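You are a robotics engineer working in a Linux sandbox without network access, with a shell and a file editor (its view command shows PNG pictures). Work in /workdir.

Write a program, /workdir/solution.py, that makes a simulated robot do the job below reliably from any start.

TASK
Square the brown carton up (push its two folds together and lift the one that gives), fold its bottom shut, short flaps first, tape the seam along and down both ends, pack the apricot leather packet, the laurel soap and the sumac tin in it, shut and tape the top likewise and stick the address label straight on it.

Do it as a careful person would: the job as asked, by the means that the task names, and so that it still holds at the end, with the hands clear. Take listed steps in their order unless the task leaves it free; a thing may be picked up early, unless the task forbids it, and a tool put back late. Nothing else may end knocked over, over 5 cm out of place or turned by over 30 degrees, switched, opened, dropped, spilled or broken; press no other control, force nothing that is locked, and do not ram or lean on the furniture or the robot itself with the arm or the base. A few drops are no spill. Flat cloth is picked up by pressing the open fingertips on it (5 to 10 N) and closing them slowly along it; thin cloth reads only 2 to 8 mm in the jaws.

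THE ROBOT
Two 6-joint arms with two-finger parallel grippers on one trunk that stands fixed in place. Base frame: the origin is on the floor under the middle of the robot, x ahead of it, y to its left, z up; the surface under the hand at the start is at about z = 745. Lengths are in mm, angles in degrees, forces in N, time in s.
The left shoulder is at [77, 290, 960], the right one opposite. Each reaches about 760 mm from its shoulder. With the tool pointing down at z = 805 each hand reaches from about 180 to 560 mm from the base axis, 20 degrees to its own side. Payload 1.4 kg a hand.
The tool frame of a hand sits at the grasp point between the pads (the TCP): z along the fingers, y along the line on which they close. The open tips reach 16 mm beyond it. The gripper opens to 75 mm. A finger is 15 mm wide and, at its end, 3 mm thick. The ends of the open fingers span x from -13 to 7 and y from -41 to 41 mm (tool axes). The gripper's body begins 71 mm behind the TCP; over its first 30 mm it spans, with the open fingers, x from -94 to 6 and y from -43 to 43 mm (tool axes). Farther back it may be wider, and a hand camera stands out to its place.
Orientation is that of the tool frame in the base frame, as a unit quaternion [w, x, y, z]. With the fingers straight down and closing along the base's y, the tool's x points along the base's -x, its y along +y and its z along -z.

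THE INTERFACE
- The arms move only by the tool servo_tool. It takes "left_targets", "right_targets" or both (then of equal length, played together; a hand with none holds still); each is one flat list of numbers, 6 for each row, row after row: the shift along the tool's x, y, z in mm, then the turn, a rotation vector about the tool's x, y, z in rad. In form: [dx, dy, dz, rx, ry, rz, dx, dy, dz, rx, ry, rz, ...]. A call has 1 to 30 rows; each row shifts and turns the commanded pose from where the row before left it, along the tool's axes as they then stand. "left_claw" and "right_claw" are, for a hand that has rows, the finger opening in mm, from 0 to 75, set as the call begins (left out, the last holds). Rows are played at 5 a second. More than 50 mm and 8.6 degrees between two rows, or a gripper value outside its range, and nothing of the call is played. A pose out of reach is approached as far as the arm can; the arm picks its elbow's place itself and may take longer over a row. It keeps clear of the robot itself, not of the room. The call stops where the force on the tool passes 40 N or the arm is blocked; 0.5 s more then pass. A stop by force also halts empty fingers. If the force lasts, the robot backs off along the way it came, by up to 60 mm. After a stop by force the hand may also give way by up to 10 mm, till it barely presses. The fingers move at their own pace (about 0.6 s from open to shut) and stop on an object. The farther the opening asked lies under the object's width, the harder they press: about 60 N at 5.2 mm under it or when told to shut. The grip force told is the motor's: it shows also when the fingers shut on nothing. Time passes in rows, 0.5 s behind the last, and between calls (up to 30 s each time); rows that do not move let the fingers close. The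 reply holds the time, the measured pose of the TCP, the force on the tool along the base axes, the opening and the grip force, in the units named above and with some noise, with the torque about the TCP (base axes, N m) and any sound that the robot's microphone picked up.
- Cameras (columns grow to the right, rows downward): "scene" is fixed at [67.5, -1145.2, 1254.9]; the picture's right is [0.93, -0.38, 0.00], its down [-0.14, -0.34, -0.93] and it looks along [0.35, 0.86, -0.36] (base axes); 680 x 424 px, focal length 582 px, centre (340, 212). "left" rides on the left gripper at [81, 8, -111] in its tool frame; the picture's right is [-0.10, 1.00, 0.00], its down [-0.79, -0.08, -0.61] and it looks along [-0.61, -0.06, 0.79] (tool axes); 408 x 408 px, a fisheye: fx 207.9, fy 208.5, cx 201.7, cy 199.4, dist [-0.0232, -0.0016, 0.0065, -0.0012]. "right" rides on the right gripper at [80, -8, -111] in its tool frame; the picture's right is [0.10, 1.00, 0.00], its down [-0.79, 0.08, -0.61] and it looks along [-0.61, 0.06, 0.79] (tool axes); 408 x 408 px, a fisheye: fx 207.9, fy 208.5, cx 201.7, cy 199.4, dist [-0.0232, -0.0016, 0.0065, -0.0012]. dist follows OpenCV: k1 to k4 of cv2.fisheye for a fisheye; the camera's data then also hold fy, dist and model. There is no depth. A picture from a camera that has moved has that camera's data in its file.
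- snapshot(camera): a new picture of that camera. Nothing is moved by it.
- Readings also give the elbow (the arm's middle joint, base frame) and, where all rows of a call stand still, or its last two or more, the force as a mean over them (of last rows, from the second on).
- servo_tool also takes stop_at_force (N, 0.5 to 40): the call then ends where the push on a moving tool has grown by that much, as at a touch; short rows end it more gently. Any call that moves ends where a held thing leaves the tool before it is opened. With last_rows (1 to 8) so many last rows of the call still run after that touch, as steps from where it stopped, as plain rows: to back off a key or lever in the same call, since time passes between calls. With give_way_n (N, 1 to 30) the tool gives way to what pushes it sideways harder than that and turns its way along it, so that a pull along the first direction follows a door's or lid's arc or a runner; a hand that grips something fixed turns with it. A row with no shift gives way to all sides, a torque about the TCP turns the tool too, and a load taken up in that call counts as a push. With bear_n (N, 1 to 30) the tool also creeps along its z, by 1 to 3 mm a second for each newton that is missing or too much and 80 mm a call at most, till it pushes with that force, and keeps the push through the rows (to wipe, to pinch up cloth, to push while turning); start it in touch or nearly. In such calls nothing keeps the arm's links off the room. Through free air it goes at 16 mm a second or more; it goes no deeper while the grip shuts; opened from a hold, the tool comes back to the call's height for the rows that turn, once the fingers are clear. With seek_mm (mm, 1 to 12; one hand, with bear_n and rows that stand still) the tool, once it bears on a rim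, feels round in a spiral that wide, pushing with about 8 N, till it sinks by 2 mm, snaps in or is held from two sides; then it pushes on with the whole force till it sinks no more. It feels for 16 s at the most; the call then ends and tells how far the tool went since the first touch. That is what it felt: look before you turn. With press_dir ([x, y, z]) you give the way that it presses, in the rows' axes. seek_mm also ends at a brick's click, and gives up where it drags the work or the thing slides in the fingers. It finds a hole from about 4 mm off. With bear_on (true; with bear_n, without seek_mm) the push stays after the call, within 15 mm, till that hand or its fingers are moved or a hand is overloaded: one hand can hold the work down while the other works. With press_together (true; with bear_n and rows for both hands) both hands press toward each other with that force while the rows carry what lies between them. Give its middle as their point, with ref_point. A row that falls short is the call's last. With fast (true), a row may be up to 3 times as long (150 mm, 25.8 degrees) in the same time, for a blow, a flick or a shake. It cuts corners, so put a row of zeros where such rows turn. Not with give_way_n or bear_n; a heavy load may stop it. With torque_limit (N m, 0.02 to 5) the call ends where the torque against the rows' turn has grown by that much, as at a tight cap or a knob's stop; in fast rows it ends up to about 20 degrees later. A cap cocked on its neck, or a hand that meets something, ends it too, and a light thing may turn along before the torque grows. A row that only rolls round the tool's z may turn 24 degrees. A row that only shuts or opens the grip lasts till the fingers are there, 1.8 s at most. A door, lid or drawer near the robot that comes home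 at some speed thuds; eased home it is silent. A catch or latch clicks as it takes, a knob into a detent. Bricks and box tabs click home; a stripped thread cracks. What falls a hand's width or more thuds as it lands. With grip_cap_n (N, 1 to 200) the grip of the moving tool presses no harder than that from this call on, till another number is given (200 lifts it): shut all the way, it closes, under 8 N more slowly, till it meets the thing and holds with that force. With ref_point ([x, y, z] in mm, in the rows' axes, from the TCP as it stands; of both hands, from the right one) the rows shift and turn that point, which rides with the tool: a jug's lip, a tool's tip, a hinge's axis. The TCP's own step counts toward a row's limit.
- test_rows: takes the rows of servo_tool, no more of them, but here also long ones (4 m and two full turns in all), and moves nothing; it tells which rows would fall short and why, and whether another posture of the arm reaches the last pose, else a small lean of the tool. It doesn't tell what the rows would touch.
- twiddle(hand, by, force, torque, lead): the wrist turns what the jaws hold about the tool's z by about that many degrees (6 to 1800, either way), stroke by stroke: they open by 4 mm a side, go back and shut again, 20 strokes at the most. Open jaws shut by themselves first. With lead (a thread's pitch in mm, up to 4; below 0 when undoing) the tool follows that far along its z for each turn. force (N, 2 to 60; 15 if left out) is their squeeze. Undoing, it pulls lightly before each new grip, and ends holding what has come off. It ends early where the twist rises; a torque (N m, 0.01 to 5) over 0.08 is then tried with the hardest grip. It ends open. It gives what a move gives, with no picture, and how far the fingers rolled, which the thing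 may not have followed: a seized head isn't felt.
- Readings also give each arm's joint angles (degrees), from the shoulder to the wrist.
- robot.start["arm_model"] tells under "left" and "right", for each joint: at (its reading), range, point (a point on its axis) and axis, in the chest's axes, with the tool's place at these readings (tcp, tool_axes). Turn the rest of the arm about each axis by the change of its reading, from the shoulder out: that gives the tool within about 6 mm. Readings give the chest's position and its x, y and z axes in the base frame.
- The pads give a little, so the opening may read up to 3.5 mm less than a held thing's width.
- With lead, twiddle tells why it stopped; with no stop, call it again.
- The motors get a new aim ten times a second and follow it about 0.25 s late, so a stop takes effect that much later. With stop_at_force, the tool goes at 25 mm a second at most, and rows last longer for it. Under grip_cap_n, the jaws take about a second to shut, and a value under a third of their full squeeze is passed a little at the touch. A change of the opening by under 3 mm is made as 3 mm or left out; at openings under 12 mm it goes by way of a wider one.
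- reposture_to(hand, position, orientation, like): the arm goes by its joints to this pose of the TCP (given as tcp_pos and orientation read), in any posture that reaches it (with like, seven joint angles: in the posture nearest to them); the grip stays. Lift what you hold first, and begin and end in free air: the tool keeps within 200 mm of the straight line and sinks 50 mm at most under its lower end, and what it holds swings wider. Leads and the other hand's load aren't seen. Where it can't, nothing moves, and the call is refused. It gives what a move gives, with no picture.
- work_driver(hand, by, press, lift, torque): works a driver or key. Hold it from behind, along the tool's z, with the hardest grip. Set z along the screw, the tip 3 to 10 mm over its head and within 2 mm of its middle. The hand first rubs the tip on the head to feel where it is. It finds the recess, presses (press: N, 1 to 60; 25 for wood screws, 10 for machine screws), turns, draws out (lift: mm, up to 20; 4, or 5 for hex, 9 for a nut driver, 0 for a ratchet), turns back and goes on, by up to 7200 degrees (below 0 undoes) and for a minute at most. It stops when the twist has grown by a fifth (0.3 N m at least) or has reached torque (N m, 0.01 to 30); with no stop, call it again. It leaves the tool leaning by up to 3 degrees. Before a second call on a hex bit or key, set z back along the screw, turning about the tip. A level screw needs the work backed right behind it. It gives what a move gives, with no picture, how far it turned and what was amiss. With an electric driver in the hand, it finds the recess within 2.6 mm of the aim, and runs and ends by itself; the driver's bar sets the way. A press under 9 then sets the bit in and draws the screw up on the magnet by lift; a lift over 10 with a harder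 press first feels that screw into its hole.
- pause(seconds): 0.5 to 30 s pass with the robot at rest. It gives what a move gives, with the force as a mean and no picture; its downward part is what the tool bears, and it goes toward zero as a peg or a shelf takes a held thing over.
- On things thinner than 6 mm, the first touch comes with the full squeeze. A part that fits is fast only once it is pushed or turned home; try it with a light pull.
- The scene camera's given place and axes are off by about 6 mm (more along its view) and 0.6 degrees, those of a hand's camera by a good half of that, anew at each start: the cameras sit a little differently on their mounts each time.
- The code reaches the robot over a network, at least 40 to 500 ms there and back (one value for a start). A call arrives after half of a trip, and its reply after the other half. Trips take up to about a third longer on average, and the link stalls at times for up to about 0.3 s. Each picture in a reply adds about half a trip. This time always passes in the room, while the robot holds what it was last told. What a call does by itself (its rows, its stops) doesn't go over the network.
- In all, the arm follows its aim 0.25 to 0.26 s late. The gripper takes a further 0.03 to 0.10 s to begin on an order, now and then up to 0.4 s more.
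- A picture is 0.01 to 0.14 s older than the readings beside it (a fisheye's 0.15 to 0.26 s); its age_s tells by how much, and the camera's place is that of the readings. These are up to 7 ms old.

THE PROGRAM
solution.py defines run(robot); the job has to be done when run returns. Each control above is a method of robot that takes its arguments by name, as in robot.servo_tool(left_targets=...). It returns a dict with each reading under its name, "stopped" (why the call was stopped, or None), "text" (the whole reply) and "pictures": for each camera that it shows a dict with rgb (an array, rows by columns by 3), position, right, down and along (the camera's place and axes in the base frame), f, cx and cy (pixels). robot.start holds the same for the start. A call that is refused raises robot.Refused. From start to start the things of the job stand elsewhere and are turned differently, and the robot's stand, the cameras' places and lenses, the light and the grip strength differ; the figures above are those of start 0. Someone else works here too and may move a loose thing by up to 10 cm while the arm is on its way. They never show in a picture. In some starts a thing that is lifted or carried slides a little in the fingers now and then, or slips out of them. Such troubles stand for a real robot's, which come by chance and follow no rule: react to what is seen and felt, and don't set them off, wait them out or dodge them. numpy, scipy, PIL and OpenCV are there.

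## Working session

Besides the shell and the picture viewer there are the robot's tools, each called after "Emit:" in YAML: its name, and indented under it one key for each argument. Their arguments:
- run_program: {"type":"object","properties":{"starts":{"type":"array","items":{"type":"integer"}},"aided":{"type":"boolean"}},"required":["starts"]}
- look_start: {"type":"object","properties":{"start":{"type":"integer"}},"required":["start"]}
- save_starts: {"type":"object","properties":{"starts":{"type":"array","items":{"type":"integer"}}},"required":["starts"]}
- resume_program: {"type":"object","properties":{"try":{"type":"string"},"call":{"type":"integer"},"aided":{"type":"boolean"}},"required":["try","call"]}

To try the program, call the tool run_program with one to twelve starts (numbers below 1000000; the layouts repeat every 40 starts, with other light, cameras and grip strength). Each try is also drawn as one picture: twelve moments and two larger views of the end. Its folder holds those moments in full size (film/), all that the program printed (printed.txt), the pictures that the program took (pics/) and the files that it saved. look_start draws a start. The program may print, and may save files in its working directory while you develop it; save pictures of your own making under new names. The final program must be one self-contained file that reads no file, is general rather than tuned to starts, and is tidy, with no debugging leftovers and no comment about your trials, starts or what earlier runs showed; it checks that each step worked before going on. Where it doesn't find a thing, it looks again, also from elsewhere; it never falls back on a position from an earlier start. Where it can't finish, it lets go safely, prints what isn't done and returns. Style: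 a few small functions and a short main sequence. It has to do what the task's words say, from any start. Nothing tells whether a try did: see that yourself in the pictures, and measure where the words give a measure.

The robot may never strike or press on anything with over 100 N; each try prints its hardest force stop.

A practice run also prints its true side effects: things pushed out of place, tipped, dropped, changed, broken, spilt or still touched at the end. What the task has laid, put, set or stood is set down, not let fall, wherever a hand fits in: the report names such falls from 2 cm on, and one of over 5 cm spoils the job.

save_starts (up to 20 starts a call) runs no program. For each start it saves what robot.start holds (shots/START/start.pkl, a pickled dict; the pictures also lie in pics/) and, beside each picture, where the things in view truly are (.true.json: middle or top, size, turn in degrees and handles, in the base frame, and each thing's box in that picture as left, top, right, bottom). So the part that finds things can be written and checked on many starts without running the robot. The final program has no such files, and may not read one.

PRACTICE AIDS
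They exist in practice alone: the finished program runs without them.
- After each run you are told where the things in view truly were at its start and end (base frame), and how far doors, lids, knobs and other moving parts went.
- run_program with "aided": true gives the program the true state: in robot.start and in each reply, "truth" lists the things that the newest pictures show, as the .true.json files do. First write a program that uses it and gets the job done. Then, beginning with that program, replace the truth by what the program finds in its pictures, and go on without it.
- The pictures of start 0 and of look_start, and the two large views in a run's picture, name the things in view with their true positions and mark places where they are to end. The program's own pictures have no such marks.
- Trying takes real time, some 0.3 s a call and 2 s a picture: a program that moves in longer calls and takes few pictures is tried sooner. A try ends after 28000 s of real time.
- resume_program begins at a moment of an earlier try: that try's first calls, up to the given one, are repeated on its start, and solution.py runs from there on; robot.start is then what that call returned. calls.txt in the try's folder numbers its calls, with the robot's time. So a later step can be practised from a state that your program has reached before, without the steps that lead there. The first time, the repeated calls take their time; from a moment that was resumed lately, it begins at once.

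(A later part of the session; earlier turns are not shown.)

```bash
cd /workdir; cat src/h_tape.py
```

```text
# ---------------------------------------------------------------- taping

ROLLER = np.array([103, -59, 34.0])
GUN_BALLS = [(0, 0, 34, 56), (103, -59, 22, 13), (103, -59, 46, 13), (70, -35, 12, 22), (70, -35, 45, 20),
             *[(x, -27.5, 32, 20) for x in (-90, -120, -150, -172)]]
HOLD = 22
GUN_GRIP = tip([-72, -27.5, 12], ry(-40) @ DOWN)
CROSSWISE = (-80, -90, -70, -100)  # half way round, as far as the wrist can turn the gun in one go
TOP_GRIPS = [tip([x, -27.5, 12], ry(lean) @ rz(about) @ DOWN) for x, lean, about in (
    (-78, 0, 180), (-78, -10, 180), (-78, 10, 180), (-78, -30, 0), (-86, -20, 0), (-72, -40, 0), (-96, -10, 0))]


def hold_gun(bot, held):
    """Notes how the gun lies in the right hand."""
    bot.known["held"] = held
    balls = [(*at(held, ball[:3]), ball[3]) for ball in GUN_BALLS]
    bot.arm["right"].carry("gun", 4.0, at(held, [-10, -10, 30]), at(held, ROLLER), balls)


def rolling(bot, x, z, angle):
    """The right hand's pose with the gun's roller at this place over the seam and its nose down by the angle."""
    return bot.known["box"] @ pose([x, 0, z], ry(angle) @ rx(90)) @ pose(-ROLLER) @ inv(bot.known["held"])


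def handle_rim(view):
    """The outline of the gun's red handle, whose end fills the middle of the right camera's picture."""
    red = cv2.morphologyEx(np.uint8(shades(view)[..., 0] > 0.4), cv2.MORPH_OPEN, np.ones((5, 5)))
    rims = [rim for rim in cv2.findContours(red, cv2.RETR_EXTERNAL, cv2.CHAIN_APPROX_NONE)[0] if len(rim) > 250]
    if not rims or view.opening < 15:
        raise Trouble("the tape gun is not in the hand")
    return max(rims, key=cv2.contourArea)


def check_gun(bot):
    """Measures how far the gun has turned (degrees) and slid (mm) in the fingers; returns the picture too."""
    def slid(x):
        return pose(R=ry(x[0] - 1)) @ held @ pose([x[1] - 1, 0, 0])

    def misfit(x):
        return [cv2.pointPolygonTest(rim, uv, True) for uv in view.pixels(at(view.hand @ slid(x), points)).tolist()]

    view, (held, points), x = bot.look("right"), bot.known["gripped"], np.ones(2)
    rim = handle_rim(view)
    view.covered = [cv2.convexHull(rim)]
    for scale in (20, 2):
        x = least_squares(misfit, x, loss="cauchy", f_scale=scale, diff_step=0.05).x
    dbg("slid", x - 1)
    hold_gun(bot, slid(x))
    return np.abs(x - 1), view


def grip_gun(bot, grip):
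    bot.go("right", shifted(grip, 60 * UP), 50)
    bot.settle("right", shifted(grip, 35 * UP))
    bot.move(right=grip, speed=50, hold=2)
    if not 17 < bot.grip("right", 0, 7) < 27:
        raise Trouble("the tape gun's handle is not between the fingers")


def lay_gun(bot, G):
    """Lowers the gun to this place and lets go of it."""
    down = G @ inv(bot.known["held"])
    bot.move(right=shifted(down, 15 * UP), speed=50, hold=2)
    bot.move(right=shifted(down, 2 * UP), speed=20, hold=1)
    bot.arm["right"].carry()
    note(bot, "gun", G)
    bot.move(right=down, hold=3)
    bot.grip("right", 50)
    bot.move(right=shifted(down, 70 * UP), speed=80)


def gun_ease(bot, G):
    """How well the hand can take the gun up for work while the carton stands at either of its places."""
    bot.room["places"] = [part for B in PLACES.values() for part in panels(B, [90, 90, 50, 50], [0] * 4)]
    ease = bot.ease("right", [shifted(G @ GUN_GRIP, z * UP) for z in (70, 0)], ("gun", "gun tray", "table", "left"))
    del bot.room["places"]
    return ease


def gun_room(bot, G):
    """How far the gun at G keeps from the other things."""
    balls = np.array(GUN_BALLS)
    return (bot.spaces(at(G, balls[:, :3]), ("gun", "gun tray", "table", "trunk")) - balls[:, 3]).min()


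def gun_places(bot, angles):
    """Places on the tray where the gun can lie at one of the angles; those with more room come first."""
    def room(T):
        inside = half - np.abs(at(inv(tray) @ T, body[:, :3])[:, :2]) - body[:, 3:]
        return min(inside.min(), gun_room(bot, T), T[1, 3] - bot.known["edge"] - 10)

    tray, half, body = bot.known["gun tray"], np.divide(TRAYS["gun tray"][3], 2), np.array(GUN_BALLS[:5])
    for angle in angles:
        places = [pose(at(tray, [x, y, 0]), rz(angle)) for x in range(-110, 111, 10) for y in range(-70, 71, 10)]
        yield from (T for T in sorted(places, key=room)[:-9:-1] if room(T) > 7)


def shift_gun(bot, places):
    """Takes the lying gun from above, and lays it down at the first of the places that the hand gets it to."""
    def ways():
        for to in places:
            swing = [shifted(blend(G, to, s), 55 * UP) for s in np.linspace(0, 1, 7)]
            if min(gun_room(bot, T) for T in swing) > 5:
                yield from ([T @ grip for T in (swing[0], G, *swing, to)] for grip in TOP_GRIPS)

    G = bot.known["gun"]
    _, grip, *swing, end = bot.choose("right", ways(), ("gun", "gun tray", "table"), enough=15)
    dbg('grip', (inv(G) @ grip)[:3, 3], (inv(G) @ grip)[0, :3], bot.ease('right', [grip, *swing, end], ('gun', 'gun tray', 'table')))
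    grip_gun(bot, grip)
    hold_gun(bot, inv(grip) @ G)
    bot.known["rack"] = end @ inv(grip) @ G
    del bot.room["gun"]
    bot.move(right=swing, speed=60, spin=25)
    snap(bot, "turned")
    lay_gun(bot, bot.known["rack"])
    return see(bot, "right", "gun")


def rack_gun(bot):
    """Looks at the gun, and turns it on its tray if the hand could not take it up for work as it lies."""
    bot.go("left", REST)
    bot.grip("right", 50)
    G = see(bot, "right", "gun")
    if "held" not in bot.known:
        bot.known["gun home"] = bot.known["rack"] = G
    if abs(heading(G[:3, 0])) > 120:
        G = shift_gun(bot, gun_places(bot, CROSSWISE))
    if gun_ease(bot, G) < 0 or abs(heading(G[:3, 0])) > 60:
        shift_gun(bot, (T for T in gun_places(bot, (0, 10, -10, 20, -20, 30)) if gun_ease(bot, T) > 20))


def lift_gun(bot):
    rack_gun(bot)
    G = bot.known["gun"]
    grip_gun(bot, G @ GUN_GRIP)
    view = bot.look("right")
    eye, held = inv(G) @ view.T, inv(view.hand) @ G
    rays = view.bearings(handle_rim(view)[::6, 0]) @ eye[:3, :3].T
    bot.known["gripped"] = held, rays * (-182 - eye[0, 3]) / rays[:, :1] + eye[:3, 3]
    hold_gun(bot, held)
    del bot.room["gun"]
    bot.move(right=shifted(G @ GUN_GRIP, 90 * UP), speed=60)
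    bot.go("right", shifted(rolling(bot, 60, 50, 50), -170 * bot.known["box"][:3, 1]), hold=2)


def take_gun(bot):
    """Takes the gun by its handle and stands it up; takes it anew if it turns in the fingers."""
    for n in range(5):
        try:
            lift_gun(bot)
            if (check_gun(bot)[0] < [2 + n, 3.5 + n]).all():
                return
            put_gun(bot)
        except Dropped as trouble:
            print(trouble)
            note(bot, "gun", pose(at(bot.arm["right"].true(), bot.known["held"][:3, 3]), bot.known["gun"][:3, :3]))
    raise Trouble("the tape gun keeps slipping in the fingers")


def put_gun(bot):
    """Lays the gun back on its tray."""
    if bot.arm["right"].thing == "gun":
        bot.go("right", shifted(bot.known["rack"] @ inv(bot.known["held"]), 70 * UP), hold=2)
        with contextlib.suppress(Trouble):
            check_gun(bot)
        lay_gun(bot, bot.known["rack"])


def return_gun(bot):
    """Sees to it that the gun lies as it was found."""
    if "held" not in bot.known:
        return
    home = bot.known["gun home"]
    bot.grip("right", 50)
    G = see(bot, "right", "gun")
    for _ in range(4):
        far, askew = gap(G, home)
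        if far < 20 and askew < 12:
            return
        G = shift_gun(bot, gun_places(bot, CROSSWISE) if askew > 130 else [home])
    raise Trouble("the tape gun does not get back to its place")


def hold_down(bot, x, bearing, tilt, steps):
    """Presses on the top with the left hand's open fingertips, one on each long flap."""
    def on(z):
        return tip(at(B, [x, 0, z]), B[:3, :3] @ hand(bearing, tilt), x=4)

    B = bot.known["box"]
    bot.go("left", on(steps[0][0] + 25), 75)
    bot.arm["left"].carry(contact=(4, 0, 16))
    for z, force in steps:
        bot.move(left=on(z), left_push=-force * UP, speed=30, hold=1)
    note_box(bot, B, SHUT)


def lift_off(bot):
    left, B = bot.arm["left"], bot.known["box"]
    bot.move(left=left.goal, left_push=0 * UP, hold=1)
    bot.move(left=[shifted(left.goal, B[:3, :3] @ by) for by in ([-10, 10, 14], [-20, 140, 35])], speed=80)
    left.carry()


def roll(bot, x, z, angle, along=0, up=0, tries=1):
    """Leads the roller to a place over the seam with this push, and tells where it got to."""
    B, left, right, off = bot.known["box"], bot.arm["left"], bot.arm["right"], np.zeros(3)
    brace = dict(left=left.goal, left_push=B[:3, :3] @ [-0.4 * along, 0, -HOLD]) if left.push.any() else {}
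    for _ in range(tries):
        aim = shifted(rolling(bot, x, z, angle), B[:3, :3] @ [-off[0], bot.known["aside"], -off[2]])
        if not bot.move(right=aim, right_push=B[:3, :3] @ [along, 0, up], speed=30, spin=15, hold=2, **brace):
            raise Trouble("the tape gun is stuck")
        got = at(inv(B) @ right.true(), right.contact)
        bot.known["aside"] = np.clip(bot.known["aside"] - 0.7 * got[1], -25, 25)
        off = (got - [x, 0, z]) * [along == 0, 0, up == 0] * 0.8
        dbg(bot.robot.n, np.array([x, z, angle]), got, right.felt() @ B[:3, :3])
    return got


def lay_tape(bot, where, way):
    """Presses the roller along the way, and again harder unless the tape is heard to come off its roll."""
    bot.heard = ""
    for harder in (1, 1.4):
        for x, z, angle, along, up in way:
            got = roll(bot, x, z, angle, harder * along, harder * up, 2 if up == 0 else 1)
            if np.abs(got - [x, 0, z]).max() > 22:
                raise Trouble(f"the roller has lost {where}")
        if "rip" in bot.heard:
            return
    raise Trouble(f"no tape is laid on {where}")


def see_seam(bot):
    """Measures the carton from the hand that holds the gun, so that the arm's errors drop out."""
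    def model(x):
        return panels(moved(B, x), SHUT, bot.known["lower"], bot.known["corner"])

    B = bot.known["box"]
    x, quality = fit([check_gun(bot)[1]], model, (7, 7, 1.5, 5))
    if quality < 0.3:
        raise Trouble("the seam is not to be seen")
    note_box(bot, moved(B, x), SHUT)


def tape_far_end(bot):
    hold_down(bot, 3 * bot.tries - 65, -41, 38, ((100, 0), (86, 5), (74, 9), (63, 13), (60, HOLD)))
    bot.go("right", rolling(bot, 160, 10, 66), hold=3)
    see_seam(bot)
    roll(bot, 138, 4, 73, tries=2)
    steep = easiest(bot, (78.5, 77.5, 76), lambda angle: [rolling(bot, 124, 4, angle + 1)])
    end = roll(bot, 126, 4, steep, -2, tries=2)[0]
    way = [(end - 3, z, angle, -5.5, 0) for z, angle in ((4, steep), (13, steep), (28, 73), (46, 68))]
    lay_tape(bot, "the far end", way)
    snap(bot, "far")
    roll(bot, end, 52, 65, -1)
    roll(bot, end + 2, 76, 64)
    return end - 11.5


def tape_seam(bot, edge):
    for x in np.arange(edge - 12, edge - 40, -9):
        roll(bot, x, 80, 65, tries=2)
        top = roll(bot, x, 71, 65, up=-2)[2]
        if top > 62:
            break
    lay_tape(bot, "the top", [(x, top, 65, -1, -7), (x - 28, top, 66, -1.5, -9)])
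    lift_off(bot)
    check_gun(bot)
    lay_tape(bot, "the top", [(x, top, angle, -0.5, -7.5) for x, angle in ((40, 52), (-30, 48), (-101, 47))])
    return top - 11.5


def tape_near_end(bot, top):
    hold_down(bot, 35, -70, 45, ((63, 0), (60, HOLD)))
    roll(bot, -108, top + 12, 46, up=-2)
    below = top - 13 - 2 * bot.tries
    for x in (-130, -140, -150):
        roll(bot, x, top + 10, 45)
        if roll(bot, x, below, 44)[2] < top:
            break
    end = roll(bot, -127, below, 44, 1.5, tries=2)[0]
    way = [(end + 2, z, angle, 5.5, 0) for z, angle in ((below, 44), (top - 30, 43), (top - 46, 43))]
    lay_tape(bot, "the near end", way)
    return end


def cut_tape(bot, end, top):
    """Tips the blade onto the tape; if that does not part it, it parts as the gun is drawn away."""
    bot.heard = ""
    for out, angle in ((-2, 49), (0, 55), (4, 62), (8, 68)):
        if "snap" not in bot.heard:
            roll(bot, end - out, top - 44, angle, 4)
    snap(bot, "cut")
    roll(bot, end - 18, top - 40, 55)
    roll(bot, end - 18, top + 50, 50)
    roll(bot, end - 8, top + 95, 44)
    lift_off(bot)


def tape(bot):
    """Rolls one strip up the far wall, along the seam and down the near wall, cuts it, and looks at it."""
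    if not bot.known.get("rolled"):
        centre_box(bot)
        take_gun(bot)
        doubt(bot)
        bot.known["aside"] = 0
        top = tape_seam(bot, tape_far_end(bot))
        cut_tape(bot, tape_near_end(bot, top), top)
        bot.known["rolled"] = True
    put_gun(bot)
    views = see_box(bot, favour=0.035)
    bot.known["rolled"] = False
    seam = [plan_view([view], bot.known["box"] @ pose([0, 0, 59]), range(-100, 101, 5), (-6, 0, 6)) for view in views]
    covered = colours(np.array(seam))["orange"].max((0, 2))
    dbg("seam", covered.round(1), bot.known["upper"])
    if covered.mean() < 0.9 or bot.known["upper"][2:].min() < 80:
        raise Trouble("the tape does not hold the seam")
```

```bash
cd /workdir; cat src/a_core.py
```

```text
"""Erects a flat carton, tapes its bottom, packs it, tapes its top and labels it."""
import contextlib
import functools
import itertools
import re

import cv2
import numpy as np
from scipy.optimize import least_squares
from scipy.spatial.transform import Rotation

SIDES = ("left", "right")
TABLE = 745.0
UP = np.array([0.0, 0.0, 1.0])
DOWN = np.diag([-1.0, 1.0, -1.0])
REST = [-12, 5, 95, 62, 90, 0]


class Trouble(Exception):
    """A step did not work."""


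class Dropped(Trouble):
    """What a hand held has slipped out of it."""


# ---------------------------------------------------------------- geometry

def unit(v):
    v = np.asarray(v, float)
    return v / np.linalg.norm(v)


def turn(axis, degrees):
    return cv2.Rodrigues(unit(axis) * np.radians(degrees))[0]


def rx(degrees):
    return turn([1, 0, 0], degrees)


def ry(degrees):
    return turn([0, 1, 0], degrees)


def rz(degrees):
    return turn([0, 0, 1], degrees)


def pose(p=(0, 0, 0), R=np.eye(3)):
    T = np.eye(4)
    T[:3, :3], T[:3, 3] = R, p
    return T


def inv(T):
    return pose(-T[:3, :3].T @ T[:3, 3], T[:3, :3].T)


def at(T, points):
    return np.asarray(points, float) @ T[:3, :3].T + T[:3, 3]


def shifted(T, by):
    return pose(T[:3, 3] + by, T[:3, :3])


def rotvec(R):
    return Rotation.from_matrix(R).as_rotvec()


def nudged(T, x):
    """T turned by x[:3] (degrees) and shifted by x[3:], both in its own axes."""
    return T @ pose(x[3:6], cv2.Rodrigues(np.radians(x[:3]))[0])


def blend(A, B, s):
    spin = cv2.Rodrigues(s * rotvec(A[:3, :3].T @ B[:3, :3]))[0]
    return pose(A[:3, 3] + s * (B[:3, 3] - A[:3, 3]), A[:3, :3] @ spin)


def gap(A, B):
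    """Distance (mm) and angle (degrees) between two poses."""
    return np.linalg.norm(A[:3, 3] - B[:3, 3]), np.degrees(np.linalg.norm(rotvec(A[:3, :3].T @ B[:3, :3])))


def axes(z, x):
    """The rotation with this z axis, and its x axis as near to x as can be."""
    z = unit(z)
    x = unit(np.asarray(x, float) - z * np.dot(z, x))
    return np.column_stack([x, np.cross(z, x), z])


def heading(v):
    return np.degrees(np.arctan2(v[1], v[0]))


def wrap(degrees, period=360):
    return (degrees + period / 2) % period - period / 2


def block(T, *size):
    """An obstacle: the pose of its middle and its half sizes."""
    return T, np.array(size) / 2


def hand(bearing, tilt, roll=0):
    """A hand that points down, is rolled, and is then tilted to point toward the bearing."""
    return rz(bearing) @ ry(-tilt) @ rz(roll) @ DOWN


def tilt_for(side, p):
    """How far a hand has to be tilted to reach a place near the table with some ease."""
    return np.interp(np.linalg.norm(p[:2] - [60, 300 if side == "left" else -300]), [440, 620], [5, 38])


def tip(p, R, x=-1.0, y=0.0):
    """The pose of a hand whose fingertips are at p."""
    return pose(np.asarray(p, float) - R @ [x, y, 16], R)


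def back(T, distance):
    return T @ pose([0, 0, -distance])


def other(side):
    return SIDES[side == "left"]


# ---------------------------------------------------------------- arms

class Arm:
    """Kinematics of one arm, with the difference between its motors and its links."""

    JOINTS = [0, 1, 3, 4, 5, 6]
    FLEX = np.array([0, 0.055, 0.055, 0.27, 0.44, 0])  # degrees per N m
    PLAY = np.array([0, 0, 0, 0.09, 0.08, 0])
    LAG = np.array([0.12, 0.04, 0.02, 0.02, 0.04, 0.05])  # of the links behind the motors
    GIVE = np.degrees(1 / np.array([80, 80, 80, 10, 10, 10]))  # of the motors, in degrees per N m
    DRAG = np.array([0.12, 0.4, 0.25, 0.25, 0.25, 0.18])  # by how many degrees friction holds each joint back
    FINGER = [(-1, 0, 10, 6), (-6, 1, -4, 10), (-10, 2, -22, 13), (-30, 3, -24, 11), (-15, 8, -46, 18),
              (-50, 4, -46, 15)]

    def __init__(self, start, side):
        model = start["arm_model"][side]
        self.side = side
        self.zero, self.range, self.point, self.axis = (
            np.array(model[key], float)[self.JOINTS] for key in ("at", "range", "point", "axis"))
        self.axis /= np.linalg.norm(self.axis, axis=1, keepdims=True)
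        self.twist = np.zeros((6, 4, 4))
        self.twist[:, :3, :3] = np.cross(np.eye(3), self.axis[:, None])
        self.twist[:, :3, 3] = np.cross(self.point, self.axis)
        self.tool = pose(model["tcp"], axes(model["tool_axes"][2], model["tool_axes"][0]))
        self.chest = pose(start["chest position"], axes(start["chest axes"][2], start["chest axes"][0]))
        self.offset = np.zeros(6)
        self.mount = np.zeros(6)
        self.rise = 0.0
        self.tint = np.zeros(3)
        self.carry()
        self.reread(start)

    def carry(self, thing=None, weight=0.0, centre=(0, 0, 0), contact=(0, 0, 0), load=()):
        """Tells what the hand holds: its weight, and in the tool's axes its centre, pushing point and spheres."""
        self.thing, self.weight, self.centre, self.contact, self.load = thing, weight, centre, contact, list(load)

    def chain(self, q):
        """The tool's pose, and a point and the direction of every joint's axis; q may hold many postures."""
        angles = np.radians(q - self.zero)[..., None, None]
        links = np.eye(4) + np.sin(angles) * self.twist + (1 - np.cos(angles)) * (self.twist @ self.twist)
        frames = [self.chest @ links[..., 0, :, :]]
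        for i in range(1, 6):
            frames.append(frames[-1] @ links[..., i, :, :])
        frames = np.stack(frames, -3)
        points = (frames[..., :3, :3] @ self.point[..., None])[..., 0] + frames[..., :3, 3]
        return frames[..., 5, :, :] @ self.tool, points, (frames[..., :3, :3] @ self.axis[..., None])[..., 0]

    def balls(self, q):
        """Centres and radii of spheres that cover the hand, what it holds and the arm."""
        F, p, dirs = self.chain(np.atleast_2d(q))
        hand = [(81, 8 if self.side == "left" else -8, -111, 23), (20, 0, -118, 10), (45, 0, -116, 10)]
        hand += [(-44, 0, z, 32) for z in (-100, -130, -166)]
        hand += [(x, y, -72, 24) for x in (-18, -45, -73) for y in (-21, 21)]
        hand += [(x, k * (self.width / 2 + y), z, r) for k in (-1, 1) for x, y, z, r in self.FINGER]
        hand = np.array(hand + self.load)
        centres = [hand[:, :3] @ F[:, :3, :3].transpose(0, 2, 1) + F[:, None, :3, 3], p[:, 4:5] + 10 * dirs[:, 4:5],
                   np.linspace(p[:, 3], p[:, 2], 7, axis=1), np.linspace(p[:, 2], p[:, 1], 6, axis=1)[:, :4]]
        return np.concatenate(centres, 1), np.r_[hand[:, 3], 36, 38, [35] * 6, [43] * 4]

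    def hull(self, q):
        """Like balls, with the corners and motor housings that the servo keeps clear of the other arm."""
        (F, p, dirs), (centres, radii) = self.chain(np.atleast_2d(q)), self.balls(q)
        corners = np.array(list(itertools.product((-10, -85), (-35, 35), (-61, -97))))
        bow = np.cross(p[:, 3] - p[:, 2], dirs[:, 2]) / 4.5
        more = [corners @ F[:, :3, :3].transpose(0, 2, 1) + F[:, None, :3, 3], p[:, 3:4], (p[:, 3:4] + p[:, 4:5]) / 2,
                p[:, 4:5] + [[-28], [30]] * dirs[:, 4:5], np.linspace(p[:, 3], p[:, 2] + bow, 6, axis=1)[:, 1:],
                p[:, 2:3] + [[-20], [20]] * dirs[:, 2:3]]
        return np.concatenate([centres, *more], 1), np.r_[radii, [10] * 8, 54, 42, 43, 43, [47] * 5, 50, 50]

    def fk(self, q):
        return self.chain(q)[0]

    def limits(self):
        return (self.range + self.offset[:, None] + [2.5, -2.5]).T

    def ik(self, T, q):
        """Joint angles for the pose, starting from q, and by how much they miss it."""
        low, high = self.limits()
        for _ in range(40):
            F, points, dirs = self.chain(q)
            miss = np.r_[T[:3, 3] - F[:3, 3], 200 * cv2.Rodrigues(T[:3, :3] @ F[:3, :3].T)[0].ravel()]
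            if np.linalg.norm(miss) < 0.1:
                break
            J = np.vstack([np.cross(dirs, F[:3, 3] - points).T, 200 * dirs.T])
            step = np.degrees(np.linalg.solve(J.T @ J + 20 * np.eye(6), J.T @ miss))
            q, before = np.clip(q + step * min(1, 25 / np.abs(step).max()), low, high), q
            if np.abs(q - before).max() < 0.003:
                break
        return q, np.linalg.norm(miss)

    def reach(self, T):
        """Like ik, from the present posture or else from one of some usual ones."""
        best = self.ik(T, self.q)
        for roll in (0.0, 90.0, -90.0):
            if best[1] > 3:
                best = min(best, self.ik(T, np.array([20, 10, 90, 50, 90, roll])), key=lambda pair: pair[1])
        return best

    def sag(self, q):
        """How far the links bend under their own weight, in degrees at each joint."""
        F, p, dirs = self.chain(q)
        centres = np.array([(p[1] + p[2]) / 2, (p[2] + p[3]) / 2, p[4], p[5], at(F, [-44, 0, -100])])
        weights = np.outer([1.5, 1.0, 0.45, 0.4, 0.6], -9.81e-3 * UP)
        torque = np.array([np.cross(centres[max(j - 1, 0):] - p[j], weights[max(j - 1, 0):]).sum(0) @ dirs[j]
                           for j in range(6)])
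        return self.FLEX * torque + self.PLAY * np.tanh(torque / 0.08)

    def read(self, reply):
        w, x, y, z = reply[self.side + "_orientation"]
        self.told = pose(reply[self.side + "_tcp_pos"] + self.rise * UP, Rotation.from_quat([x, y, z, w]).as_matrix())
        self.motors = np.array(reply[self.side + "_joint angles"], float)[self.JOINTS]
        self.width = reply[self.side + "_grip_width"]

    def reread(self, reply):
        """Takes the measured pose as the commanded one, as the robot does after a stop."""
        self.read(reply)
        self.sent, self.aim, self.push, self.sense = self.told, self.motors, np.zeros(3), np.zeros(6)
        self.unsure = True
        self.rebase()

    def lift(self, by):
        """Raises the frame in which true poses are told."""
        self.rise += by
        self.chest, self.told, self.sent = (shifted(T, by * UP) for T in (self.chest, self.told, self.sent))
        self.rebase()

    def rebase(self):
        self.q = self.links() + self.offset
        self.goal = self.true()

    def strain(self):
        """The torque that each motor gives beyond the arm's own weight and friction."""
        return (self.aim - self.motors - self.sense * self.DRAG) / self.GIVE

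    def links(self):
        return self.motors + self.sag(self.motors) - self.FLEX * self.strain() - self.LAG * self.sense

    def true(self):
        """Where the tool really is."""
        return self.fk(self.links() + self.offset) @ inv(self.fk(self.motors)) @ self.told

    def bearing(self, p):
        """The direction in which a place lies from this arm's shoulder."""
        return heading(np.asarray(p)[:2] - self.point[0, :2])

    def aim_for(self, row):
        """The motors' aim for a row: the links' angles, the tool's push and the way each joint is turning."""
        q, push, sense = np.split(row, [6, 9])
        F, points, dirs = self.chain(q)
        torque = sum(np.cross(dirs, at(F, point) - points) @ force / 1000
                     for point, force in ((self.contact, push), (self.centre, self.weight * UP)))
        return q - self.offset - self.sag(q) + torque * (self.GIVE + self.FLEX) + sense * (self.DRAG + self.LAG)

    def order(self, row):
        return self.fk(self.aim_for(row))

    def row(self):
        return np.r_[self.q, self.push, self.sense]


class Robot:
    """Moves the hands through true poses."""

    def __init__(self, robot):
        self.robot = robot
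        self.arm = {side: Arm(robot.start, side) for side in SIDES}
        self.known, self.heard, self.tries = {"maybe": []}, "", 0
        self.room = {"table": [block(pose([600, 0, TABLE - 100]), 1000, 2000, 200)],
                     "trunk": [block(pose([0, 0, 785]), 330, 1000, 200)]}

    def spaces(self, points, without=()):
        """The distance of each point from the nearest thing in the room."""
        T, half = map(np.array, zip(*[b for name, parts in self.room.items() if name not in without for b in parts]))
        out = np.abs((points.reshape(-1, 3) - T[:, None, :3, 3]) @ T[:, :3, :3]) - half[:, None]
        apart = np.linalg.norm(np.maximum(out, 0), axis=-1) + np.minimum(out.max(-1), 0)
        return apart.min(0).reshape(points.shape[:-1])

    def apart(self, side, q):
        """For each posture, the least room between this arm and the other."""
        (centres, radii), arm = self.arm[side].hull(q), self.arm[other(side)]
        others, widths = arm.hull(arm.q)
        return (np.linalg.norm(centres[:, :, None] - others[0], axis=-1) - radii[:, None] - widths).min((1, 2)) - 5

    def clearance(self, side, q, without=()):
        """For each posture, the least room between this arm and the things or the other arm."""
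        centres, radii = self.arm[side].balls(q)
        room = (self.spaces(centres, without) - radii).min(1)
        return room if other(side) in without else np.minimum(room, self.apart(side, q))

    def ease(self, side, poses, without=()):
        """How well the hand gets through the poses: its least room in mm, less where joints near their limits."""
        arm, rows = self.arm[side], []
        for T in poses:
            q, miss = arm.ik(T, rows[-1]) if rows else arm.reach(T)
            if miss > 3:
                return -40 - miss
< truncated lines 338-341 >
...learance(side, np.array(rows), without).min(), 3 * np.minimum(rows - low, high - rows).min())

    def choose(self, side, ways, without=(), enough=20, least=0):
        """The first of the ways (lists of poses) that has room enough, else the one with the most."""
        best = (least, None)
        for way in ways:
            best = max(best, (self.ease(side, way, without), way), key=lambda pair: pair[0])
            if best[0] >= enough:
                break
        if best[1] is None:
            raise Trouble(f"the {side} hand has no room to work")
        return best[1]

    def route(self, side, end, margin):
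        """Postures that lead the arm to the end posture, clear of everything."""
        arm, rng = self.arm[side], np.random.default_rng(0)
        s = np.linspace(0, 1, 41)
        ends = self.clearance(side, np.array([arm.q, end])) - 1
        need = np.minimum(margin, np.minimum(ends[0] + 60 * s, ends[1] + 60 * (1 - s)))
        waves = np.sin(np.outer(s, [1, 2, 3]) * np.pi)
        best, bends, (low, high) = (np.inf, None, None), np.zeros((3, 6)), arm.limits()
        low[1:3] = np.min([[-22, 30], arm.q[1:3], end[1:3]], axis=0)
        spare = np.minimum(3 * waves[:, :1], 1) * (3 + arm.weight * np.array([0, 0, 0, 2, 2, 1]))
        for n in range(1500):
            trial = bends + min(n, 1) * rng.normal(0, rng.choice([2, 6, 16]), (3, 6)) / [[1], [2], [3]]
            way = np.clip(np.linspace(arm.q, end, 41) + waves @ trial, low + spare, high - spare)
            lack = np.maximum(need - self.clearance(side, way), 0)
            cost = lack.sum() + 0.3 * np.linalg.norm(np.diff(way, axis=0), axis=1).sum()
            if cost < best[0]:
                best, bends = (cost, lack.max(), way), trial
            if best[1] < 1 or best[1] < 5 and n > 200:
                break
        if best[1] > margin / 2:
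            raise Trouble(f"the {side} hand finds no free way to {arm.fk(end)[:3, 3].round()}")
        count = int(np.abs(np.diff(best[2], axis=0)).max() * 40 / 7) + 2
        return [np.array([np.interp(t, s, joint) for joint in best[2].T]) for t in np.linspace(0, 1, count)[1:]]

    def go(self, side, to, claw=None, hold=0):
        """Brings one hand through free air to a pose or a posture."""
        if claw is not None and abs(claw - self.arm[side].width) > 3:
            self.grip(side, claw, 3)
        for margin in (22, 30, 38):
            way = self.route(side, self.posture(side, to), margin)
            if self.play({side: way + way[-1:] * hold}, {}):
                return self.resync(side)
        raise Trouble(f"the {side} hand was stopped on its way")

    def resync(self, side):
        """Rows are relative, so a stop or a clipped row leaves an offset; this names the hand's pose outright."""
        arm = self.arm[side]
        if arm.unsure or gap(arm.true(), arm.goal)[0] > 4.5 + 2 * arm.weight:
            x, y, z, w = Rotation.from_matrix(arm.sent[:3, :3]).as_quat()
            with contextlib.suppress(self.robot.Refused):
                arm.read(self.robot.reposture_to(hand=side, position=(arm.sent[:3, 3] - arm.rise * UP).tolist(),
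                                                 orientation=[w, x, y, z], like=np.insert(arm.aim, 2, 0).tolist()))
                arm.unsure = False

    def meet(self, left, right, claws=(None, None)):
        """Brings both hands to their poses, one after the other; the right one makes way first if it has to."""
        if self.apart("left", np.linspace(self.arm["left"].q, self.posture("left", left), 9)[1:]).min() < 30:
            self.go("right", REST)
        self.go("left", left, claws[0])
        self.go("right", right, claws[1])

    def move(self, left=None, right=None, speed=150, spin=38, hold=0, **options):
        """Moves along straight lines through the poses; tells whether it got to the end."""
        ways = {s: w if isinstance(w, list) else [w] for s, w in zip(SIDES, (left, right)) if w is not None}
        now = {s: self.arm[s].goal for s in ways}
        rows = {s: [] for s in ways}
        for i in range(max(map(len, ways.values()))):
            to = {s: w[min(i, len(w) - 1)] for s, w in ways.items()}
            n = int(np.ceil(max(5 * max(np.divide(gap(now[s], to[s]), (speed, spin))) for s in ways) - 0.01)) or 1
            for s in ways:
                rows[s] += [blend(now[s], to[s], (k + 1) / n) for k in range(n)]
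            now = to
        slack = 80 if "stop_at_force" in options else 12
        return self.play({s: self.solve(s, r + r[-1:] * hold, slack) for s, r in rows.items()}, options)

    def solve(self, side, poses, slack):
        arm, rows = self.arm[side], []
        q = arm.q
        for T in poses:
            q, miss = arm.ik(T, q)
            if miss > slack:
                raise Trouble(f"the {side} hand cannot reach {T[:3, 3].round()}")
            rows.append(q)
        return rows

    def swing(self, left=None, right=None, hold=0, **options):
        """Moves through free air by the joints, to poses or to joint angles."""
        ends = {s: self.posture(s, w) for s, w in zip(SIDES, (left, right)) if w is not None}
        n = int(max(np.abs(q - self.arm[s].q).max() for s, q in ends.items()) / 8) + 1
        return self.play({s: list(np.linspace(self.arm[s].q, q, n + 1)[1:]) + [q] * hold for s, q in ends.items()},
                         options)

    def posture(self, side, T):
        q, miss = self.arm[side].reach(T) if np.ndim(T) == 2 else (np.array(T, float), 0)
        if miss > 3:
            raise Trouble(f"the {side} hand cannot reach {T[:3, 3].round()}")
        return q

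    def play(self, rows, options):
        """Sends rows of joint angles, split into steps and calls that the servo accepts."""
        steps = {s: [] for s in rows}
        last = {s: (self.arm[s].row(), self.arm[s].sent) for s in rows}
        for s, angles in rows.items():
            arm = self.arm[s]
            pushes = np.linspace(arm.push, options.pop(s + "_push", arm.push), len(angles) + 1)
            senses = [arm.sense]
            for step in np.diff([arm.q, *angles], axis=0):
                senses.append(np.clip(senses[-1] + step / 0.12, -1, 1))
            rows[s] = np.hstack([angles, pushes[1:], senses[1:]])
        for row in zip(*rows.values()):
            ends = {s: (r, self.arm[s].order(r)) for s, r in zip(rows, row)}
            n = int(max(max(np.divide(gap(last[s][1], ends[s][1]), (46, 8))) for s in rows)) + 1
            for s in rows:
                between = np.linspace(last[s][0], ends[s][0], n + 1)[1:-1]
                steps[s] += [(r, self.arm[s].order(r)) for r in between] + [ends[s]]
            last = ends
        count = len(next(iter(steps.values())))
        return all(self.send({s: steps[s][first:first + 30] for s in rows}, options) for first in range(0, count, 30))

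    def send(self, steps, options):
        call = dict(options)
        for side, part in steps.items():
            poses = [self.arm[side].sent] + [T for _, T in part]
            call[side + "_targets"] = [float(v) for A, B in zip(poses, poses[1:]) for D in [inv(A) @ B]
                                       for v in (*D[:3, 3], *rotvec(D[:3, :3]))]
        reply = self.robot.servo_tool(**call)
        self.heard += " ".join(re.findall(r"heard:.*", reply["text"]))
        short = re.findall(r"(\w+) hand out of reach[^\n]*?\(row (\d+):[^\n]*?short by ([\d.]+) mm", reply["text"])
        for side, arm in self.arm.items():
            arm.read(reply)
            if reply["stopped"]:
                arm.reread(reply)
            elif side in steps:
                k = int(short[0][1]) - 1 if short else len(steps[side]) - 1
                before = steps[side][k - 1] if k else (arm.row(), arm.sent)
                row, T = steps[side][k]
                lost = sum(float(mm) for hand, _, mm in short if hand == side) / (gap(before[1], T)[0] + 1e-6)
                row, arm.sent = row + min(lost, 1) * (before[0] - row), blend(T, before[1], min(lost, 1))
                arm.q, arm.push, arm.sense = np.split(row, [6, 9])
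                arm.goal, arm.aim = arm.fk(arm.q), arm.aim_for(row)
        for side in re.findall(r"(left|right) hand\): the held thing left", reply["stopped"] or ""):
            self.arm[side].carry()
            raise Dropped(f"what the {side} hand held has slipped out")
        if reply["stopped"] and "stop_at_force" not in options:
            raise Trouble("a hand has met something")
        return not (reply["stopped"] or short)

    def grip(self, side, width, rows=4, **options):
        self.move(**{side: self.arm[side].goal, side + "_claw": float(width)}, hold=rows - 1, **options)
        return self.arm[side].width

    def settle(self, side, T, within=1.5):
        """Moves to the pose in free air and makes up for the joints' friction."""
        arm = self.arm[side]
        self.move(**{side: T})
        for _ in range(2):
            off, tilt = gap(arm.true(), T)
            if off > within or tilt > 1:
                self.move(**{side: arm.goal @ inv(arm.true()) @ T})

    def look(self, name):
        picture = self.robot.snapshot(camera=name)["pictures"][name]
        return View(picture, self.arm.get(name), self.arm.values())


# ---------------------------------------------------------------- cameras

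class View:
    """A picture with its camera; a hand's camera follows the arm's calibration."""

    def __init__(self, picture, arm, arms):
        self.rgb = np.ascontiguousarray(picture["rgb"])
        self.f = np.array([picture["f"], picture.get("fy", picture["f"])])
        self.c = np.array([picture["cx"], picture["cy"]])
        self.k = np.r_[picture["dist"][::-1], 1] if picture.get("model") == "fisheye" else None
        self.T = pose(picture["position"], axes(picture["along"], picture["right"]))
        self.arm, self.balls = arm, [a.balls(a.links() + a.offset) for a in arms if a is not arm]
        self.covered = []
        if arm:
            self.q, self.opening = arm.links(), arm.width
            self.on_tool = inv(arm.fk(arm.motors)) @ shifted(self.T, arm.rise * UP)
            self.place()

    def place(self):
        self.hand = self.arm.fk(self.q + self.arm.offset)
        self.T = nudged(self.hand @ self.on_tool, self.arm.mount)

    def pixels(self, points):
        X = (np.asarray(points, float) - self.T[:3, 3]) @ self.T[:3, :3]
        if self.k is None:
            return X[..., :2] / np.maximum(X[..., 2:], 1e-3) * self.f + self.c
        r = np.linalg.norm(X[..., :2], axis=-1, keepdims=True) + 1e-9
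        angle = np.minimum(np.arctan2(r, X[..., 2:]), 1.5)
        return X[..., :2] / r * angle * np.polyval(self.k, angle ** 2) * self.f + self.c

    def bearings(self, uv):
        """Unit rays in the camera's own axes."""
        m = (np.asarray(uv, float) - self.c) / self.f
        r = np.linalg.norm(m, axis=-1, keepdims=True) + 1e-9
        angle = np.arctan(r) if self.k is None else r
        for _ in range(0 if self.k is None else 5):
            angle = r / np.polyval(self.k, angle ** 2)
        return np.concatenate([m / r * np.sin(angle), np.cos(angle)], -1)

    def clear(self):
        """1 where the picture shows the room rather than the hand or the lens's rim."""
        mask = cv2.fillPoly(np.ones(self.rgb.shape[:2], np.uint8), self.covered, 0)
        for centres, radii in self.balls:
            far = np.linalg.norm(centres[0] - self.T[:3, 3], axis=1)
            for uv, r in zip(self.pixels(centres[0]), 1.1 * self.f[0] * radii / far):
                cv2.circle(mask, np.clip(uv, -999, 1999).astype(int).tolist(), int(r) + 1, 0, -1)
        if self.arm:
            rows, cols = np.indices(mask.shape)
            mask[np.hypot(cols - self.c[0], rows - self.c[1]) > 212] = 0
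            y = self.opening / 2
            parts = [[(x, s * w, z) for x, z, thick in ((9, 18, 6), (-15, 18, 6), (10, -66, 34), (-96, -66, 30))
                      for w in (y - 3, y + thick)] for s in (-1, 1)]
            parts.append([(x, w, z) for x in (12, -96) for w in (-48, 48) for z in (-60, -100)])
            parts.append([(x, w, z) for x in (-6, -80) for w in (-34, 34) for z in (-90, -200)])
            for corners in map(np.array, parts):
                cloud = np.linspace(corners[:, None], corners[None], 5).reshape(-1, 3)
                cv2.fillConvexPoly(mask, cv2.convexHull(self.pixels(at(self.hand, cloud)).astype(np.int32)), 0)
        return mask


# ---------------------------------------------------------------- calibration

def matched_rays(views):
    """Features seen in two views: the views' indices and the ray in each."""
    sift, found = cv2.SIFT_create(contrastThreshold=0.012, enable_precise_upscale=True), []
    for view in views:
        mask = cv2.erode(view.clear(), np.ones((9, 9), np.uint8))
        keys, d = sift.detectAndCompute(cv2.cvtColor(view.rgb, cv2.COLOR_RGB2GRAY), mask)
        small = np.array([key.size < 9 for key in keys])
        found.append((view.bearings([key.pt for key in keys])[small], np.sqrt(d / d.sum(1, keepdims=True))[small]))
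    out = []
    for i, (a, da) in enumerate(found):
        for j, (b, db) in enumerate(found[:i]):
            dist = np.sqrt(np.maximum(2 - 2 * da @ db.T, 0))
            k, two = dist.argmin(1), np.partition(dist, 1, axis=1)[:, :2]
            normal = np.cross(unit(views[j].T[:3, 3] - views[i].T[:3, 3]), a @ views[i].T[:3, :3].T)
            good = (two[:, 0] < 0.75 * two[:, 1]) & (dist.argmin(0)[k] == np.arange(len(k)))
            good &= np.abs((normal * (b[k] @ views[j].T[:3, :3].T)).sum(1)) < 0.25
            out += [(i, j, a[m], b[k[m]]) for m in np.flatnonzero(good)]
    return [np.array(column) for column in zip(*out)]


def calibrate(arms, views):
    """Fits the joints' offsets and the cameras' mounts so that the views agree with each other."""
    i, j, a, b = matched_rays(views)
    spread = np.tile([0.6, 0.3, 0.4, 1.5, 1.5, 4, 0.3, 0.3, 0.3, 3, 3, 6], 2)

    def misfit(x):
        for arm, values in zip(arms, (x * spread).reshape(2, 2, 6)):
            arm.offset, arm.mount = values
        for view in views:
            view.place()
        T = np.array([view.T for view in views])
        ra, rb = np.einsum("nij,nj->ni", T[i, :3, :3], a), np.einsum("nij,nj->ni", T[j, :3, :3], b)
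        na, nb = (np.cross(T[j, :3, 3] - T[i, :3, 3], r) for r in (ra, rb))
        return 208 * (na * rb).sum(1) / np.sqrt((na ** 2).sum(1) + (nb ** 2).sum(1))

    x = np.zeros(24)
    for scale in (12, 6, 3, 2, 1, 1, 0.6, 0.6, 0.6):
        r = misfit(x)
        J = np.column_stack([(misfit(x + 1e-3 * e) - r) / 1e-3 for e in np.eye(24)])
        step = np.zeros(24)
        for _ in range(6):
            w = 1 / (1 + ((r + J @ step) / scale) ** 2) / (3 * scale) ** 2
            step = -np.linalg.solve(J.T * w @ J + np.eye(24), J.T * w @ r + x)
        x += step
    agreeing = np.count_nonzero(np.abs(misfit(x)) < 1)
    for arm in arms:
        arm.rebase()
    return agreeing
```

```bash
cd /workdir; grep -n "def easiest" -A14 src/f_square.py; cat src/m_main.py; cat dev/e40.py; cat dev/go.sh dev/dryall.sh dev/mk.sh; cat dev/final.py
```

```text
117:def easiest(bot, angles, poses):
118-    """The first of the angles at which the right hand gets through its poses with ease, else the best."""
119-    return max(angles, key=lambda angle: min(bot.ease("right", poses(angle), ("table", "carton", "left")), 6))
120-
121-
122-def hook_flap(bot):
123-    """Hooks a finger under the upper long flap where it overhangs, pinches it and bends it up."""
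124-    def bent(angle):
125-        _, v, height = rx(-angle) @ [0, -68, 0]
126-        return at_edge(C, min(tilt, 90 - angle), v - 55.5, z + 6 + height, 4)
127-
128-    C, right = lay_out(bot), bot.arm["right"]
129-    tilt = easiest(bot, (48, 44, 40, 36), lambda tilt: [at_edge(C, tilt, -143, z) for z in (32, -2)])
130-    edge = functools.partial(at_edge, C, tilt)
131-    bot.meet(on_flat(C, 50), edge(-143, 32), (50, 28))


# ---------------------------------------------------------------- the job

STEPS = {
    "looking over the table": (survey, make_room, rack_gun),
    "squaring the carton up": (hook_flap, lift_wall, push_folds, stand_up),
    "folding its bottom shut": (fold_short, fold_long),
    "taping its bottom": (tape,),
    "turning it over": (lay_on_end, set_upright),
    "packing it": (pack,),
    "folding its top shut": (fold_short, fold_long),
    "taping its top": (tape,),
    "sticking the label on": (stick_label,),
}
TIDYING = {
    "clearing the trays' places": (put_gun, push_carton_aside),
    "putting the tape gun back": (return_gun,),
    "putting the trays back": (return_trays,),
}


def free_hand(bot, side):
    """Stops pushing, puts down what the hand holds (but for the gun and the label) and draws the hand back."""
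    arm = bot.arm[side]
    bot.move(**{side: arm.true(), side + "_push": 0 * UP}, stop_at_force=40)
    if arm.thing == "gun":
        roller = at(arm.goal, arm.contact)
        out = shifted(arm.goal, 15 * unit(roller - bot.known.get("box", arm.goal)[:3, 3]))
        bot.move(right=[out, shifted(out, np.clip(TABLE + 270 - roller[2], 0, 150) * UP)], stop_at_force=40)
        return
    if arm.thing != "label":
        if arm.weight:
            bot.move(**{side: shifted(arm.goal, (TABLE + 20 - arm.goal[2, 3]) * UP)}, speed=25, stop_at_force=8)
        if arm.thing or 1.5 < arm.width < 30:
            bot.grip(side, min(arm.width + 20, 75), grip_cap_n=200)
        arm.carry()
    ways = ([shifted(back(arm.goal, out), up * UP)] for out, up in ((70, 0), (50, 50), (0, 70), (30, 0)))
    bot.move(**{side: bot.choose(side, ways, least=-30)}, speed=50, stop_at_force=25)


def park(bot, side):
    if side == "right":
        put_gun(bot)
    bot.go(side, REST)


def retreat(bot):
    """Gets both hands clear of the work; one may have to wait for the other."""
    for action, side in itertools.product((free_hand, park, park), SIDES[::-1]):
        with contextlib.suppress(Trouble, bot.robot.Refused):
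            action(bot, side)


def persist(bot, action):
    """Does one action, which checks its own result; after a failure, looks at the carton anew and tries again."""
    for bot.tries in range(4):
        try:
            if bot.tries and "corner" in bot.known:
                see_box(bot, bend=10) if "box" in bot.known else see_tube(bot)
            action(bot)
            return True
        except (Trouble, bot.robot.Refused) as trouble:
            print(f"{action.__name__}: {trouble}")
            dbg([f.name for f in traceback.extract_tb(trouble.__traceback__)][1:])
            snap(bot, "trouble")
            retreat(bot)
    return False


def run(robot):
    bot, missing = Robot(robot), []
    for name, actions in STEPS.items():
        if missing or not all(persist(bot, action) for action in actions):
            missing.append(name)
    missing += [name for name, actions in TIDYING.items() if not all(persist(bot, action) for action in actions)]
    retreat(bot)
    print("Not done: " + "; ".join(missing) if missing else "Done.")
_persist, _run, _count = persist, run, itertools.count()
def persist(g, step):
    global VERBOSE
    BOTS.append(g); VERBOSE = False
    ok = _persist(g, step); k = next(_count)
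    if ok: checkpoint(g, f'{k}_{step.__name__}'); tell(g); carton_truth(g)
    else: print('GAVE UP', step.__name__)
    return ok
def run(robot):
    try:
        _run(Spy(robot))
        if 'box' in BOTS[-1].known: inspect(BOTS[-1])
    finally: dump(BOTS[-1])
#!/bin/bash
# go.sh exp.py start : build + dry run
cd /workdir; rm -f v/a.png; dev/mk.sh $1; python3 dev/dry.py ${2:-14} > /tmp/dry.txt 2>&1; grep -E "DRY|TROUBLE" /tmp/dry.txt | cut -c1-160 | head -${3:-14}; grep -A40 Traceback /tmp/dry.txt | grep -v '\^\^' | tail -9 | cut -c1-200; echo built
#!/bin/bash
# dryall.sh exp.py starts... : dry runs, worst line per (function, kind)
cd /workdir; dev/mk.sh $1; shift
echo "$@" | tr ' ' '\n' | OMP_NUM_THREADS=1 OPENBLAS_NUM_THREADS=1 xargs -P2 -I{} sh -c 'python3 dev/dry.py {} > /tmp/dry_{}.txt 2>&1'
python3 - "$@" <<'P'
import sys,re
for st in sys.argv[1:]:
    t=open(f'/tmp/dry_{st}.txt').read(); W={}
    for m in re.finditer(r'DRY: (\w+) \d+ (room \w+ \w+|body \w+ \w+|table \w+ \w+|arms \S+|short \w+) (.*)',t):
        if re.match(r'room \w+ (packet|soap|tin|gun)',m[2]) and m[1] in ('pick','grip_gun','lay_gun'): continue
        v=re.match(r'-?\d+',m[3]); k=m[1]+':'+m[2].replace('right','R').replace('left','L').replace('room ','').replace(' ','.')
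        W[k]=min(W.get(k,99),int(v[0])) if v else ''
    tr=re.findall(r'TROUBLE.*',t)+(t.strip().split('\n')[-3:] if 'Traceback' in t else [])
    print(st,*[f'{k}{v}' for k,v in W.items()],*[x.replace("'","")[:170] for x in tr])
P
#!/bin/bash
# mk.sh exp.py : solution.py = src + devkit + experiment
cd /workdir; cat src/[a-y]_*.py dev/devkit.py dev/all.py "$@" > solution.py
"""Builds the final solution.py: src without the dbg/snap statements; reports leftovers."""
import ast,glob,re,sys,builtins
src=''.join(open(f).read() for f in sorted(glob.glob('/workdir/src/[a-y]_*.py')))
drop=set()
for n in ast.walk(ast.parse(src)):
    if isinstance(n,ast.Expr) and isinstance(n.value,ast.Call) and getattr(n.value.func,'id','') in ('dbg','snap'):
        drop|=set(range(n.lineno,n.end_lineno+1))
out=''.join(l for i,l in enumerate(src.splitlines(True),1) if i not in drop)
tree=ast.parse(out)
for i,l in enumerate(out.split('\n'),1):
    if len(l)>120: print('long',i,len(l),l.strip()[:60])
loads={n.id for n in ast.walk(tree) if isinstance(n,ast.Name) and isinstance(n.ctx,ast.Load)}|{n.attr for n in ast.walk(tree) if isinstance(n,ast.Attribute) and isinstance(n.ctx,ast.Load)}
defined=set(dir(builtins))
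for n in ast.walk(tree):
    names=[]
    if isinstance(n,(ast.FunctionDef,ast.ClassDef)): names=[n.name]
    elif isinstance(n,(ast.Import,ast.ImportFrom)): names=[a.asname or a.name for a in n.names]
    elif isinstance(n,ast.Name) and isinstance(n.ctx,ast.Store): names=[n.id]
    elif isinstance(n,ast.Attribute) and isinstance(n.ctx,ast.Store): names=[n.attr]
    elif isinstance(n,ast.arg): defined.add(n.arg)
    elif isinstance(n,ast.ExceptHandler) and n.name: defined.add(n.name)
    defined|=set(names)
    for x in names:
        if x not in loads and x not in('_','run','__init__'): print('unused',x,getattr(n,'lineno',''))
for n in ast.walk(tree):
    if isinstance(n,ast.Name) and n.id not in defined: print('undefined',n.id,n.lineno)
    if isinstance(n,ast.FunctionDef):
        L={m.id for m in ast.walk(n) if isinstance(m,ast.Name) and isinstance(m.ctx,ast.Load)}
        S={m.id for m in ast.walk(n) if isinstance(m,ast.Name) and isinstance(m.ctx,ast.Store)}|{a.arg for a in n.args.args}
        if S-L-{'_','self'}: print('unused in',n.name,S-L-{'_','self'})
open(sys.argv[1] if len(sys.argv)>1 else '/workdir/solution.py','w').write(out); print(len(out.split('\n')),'lines')
```

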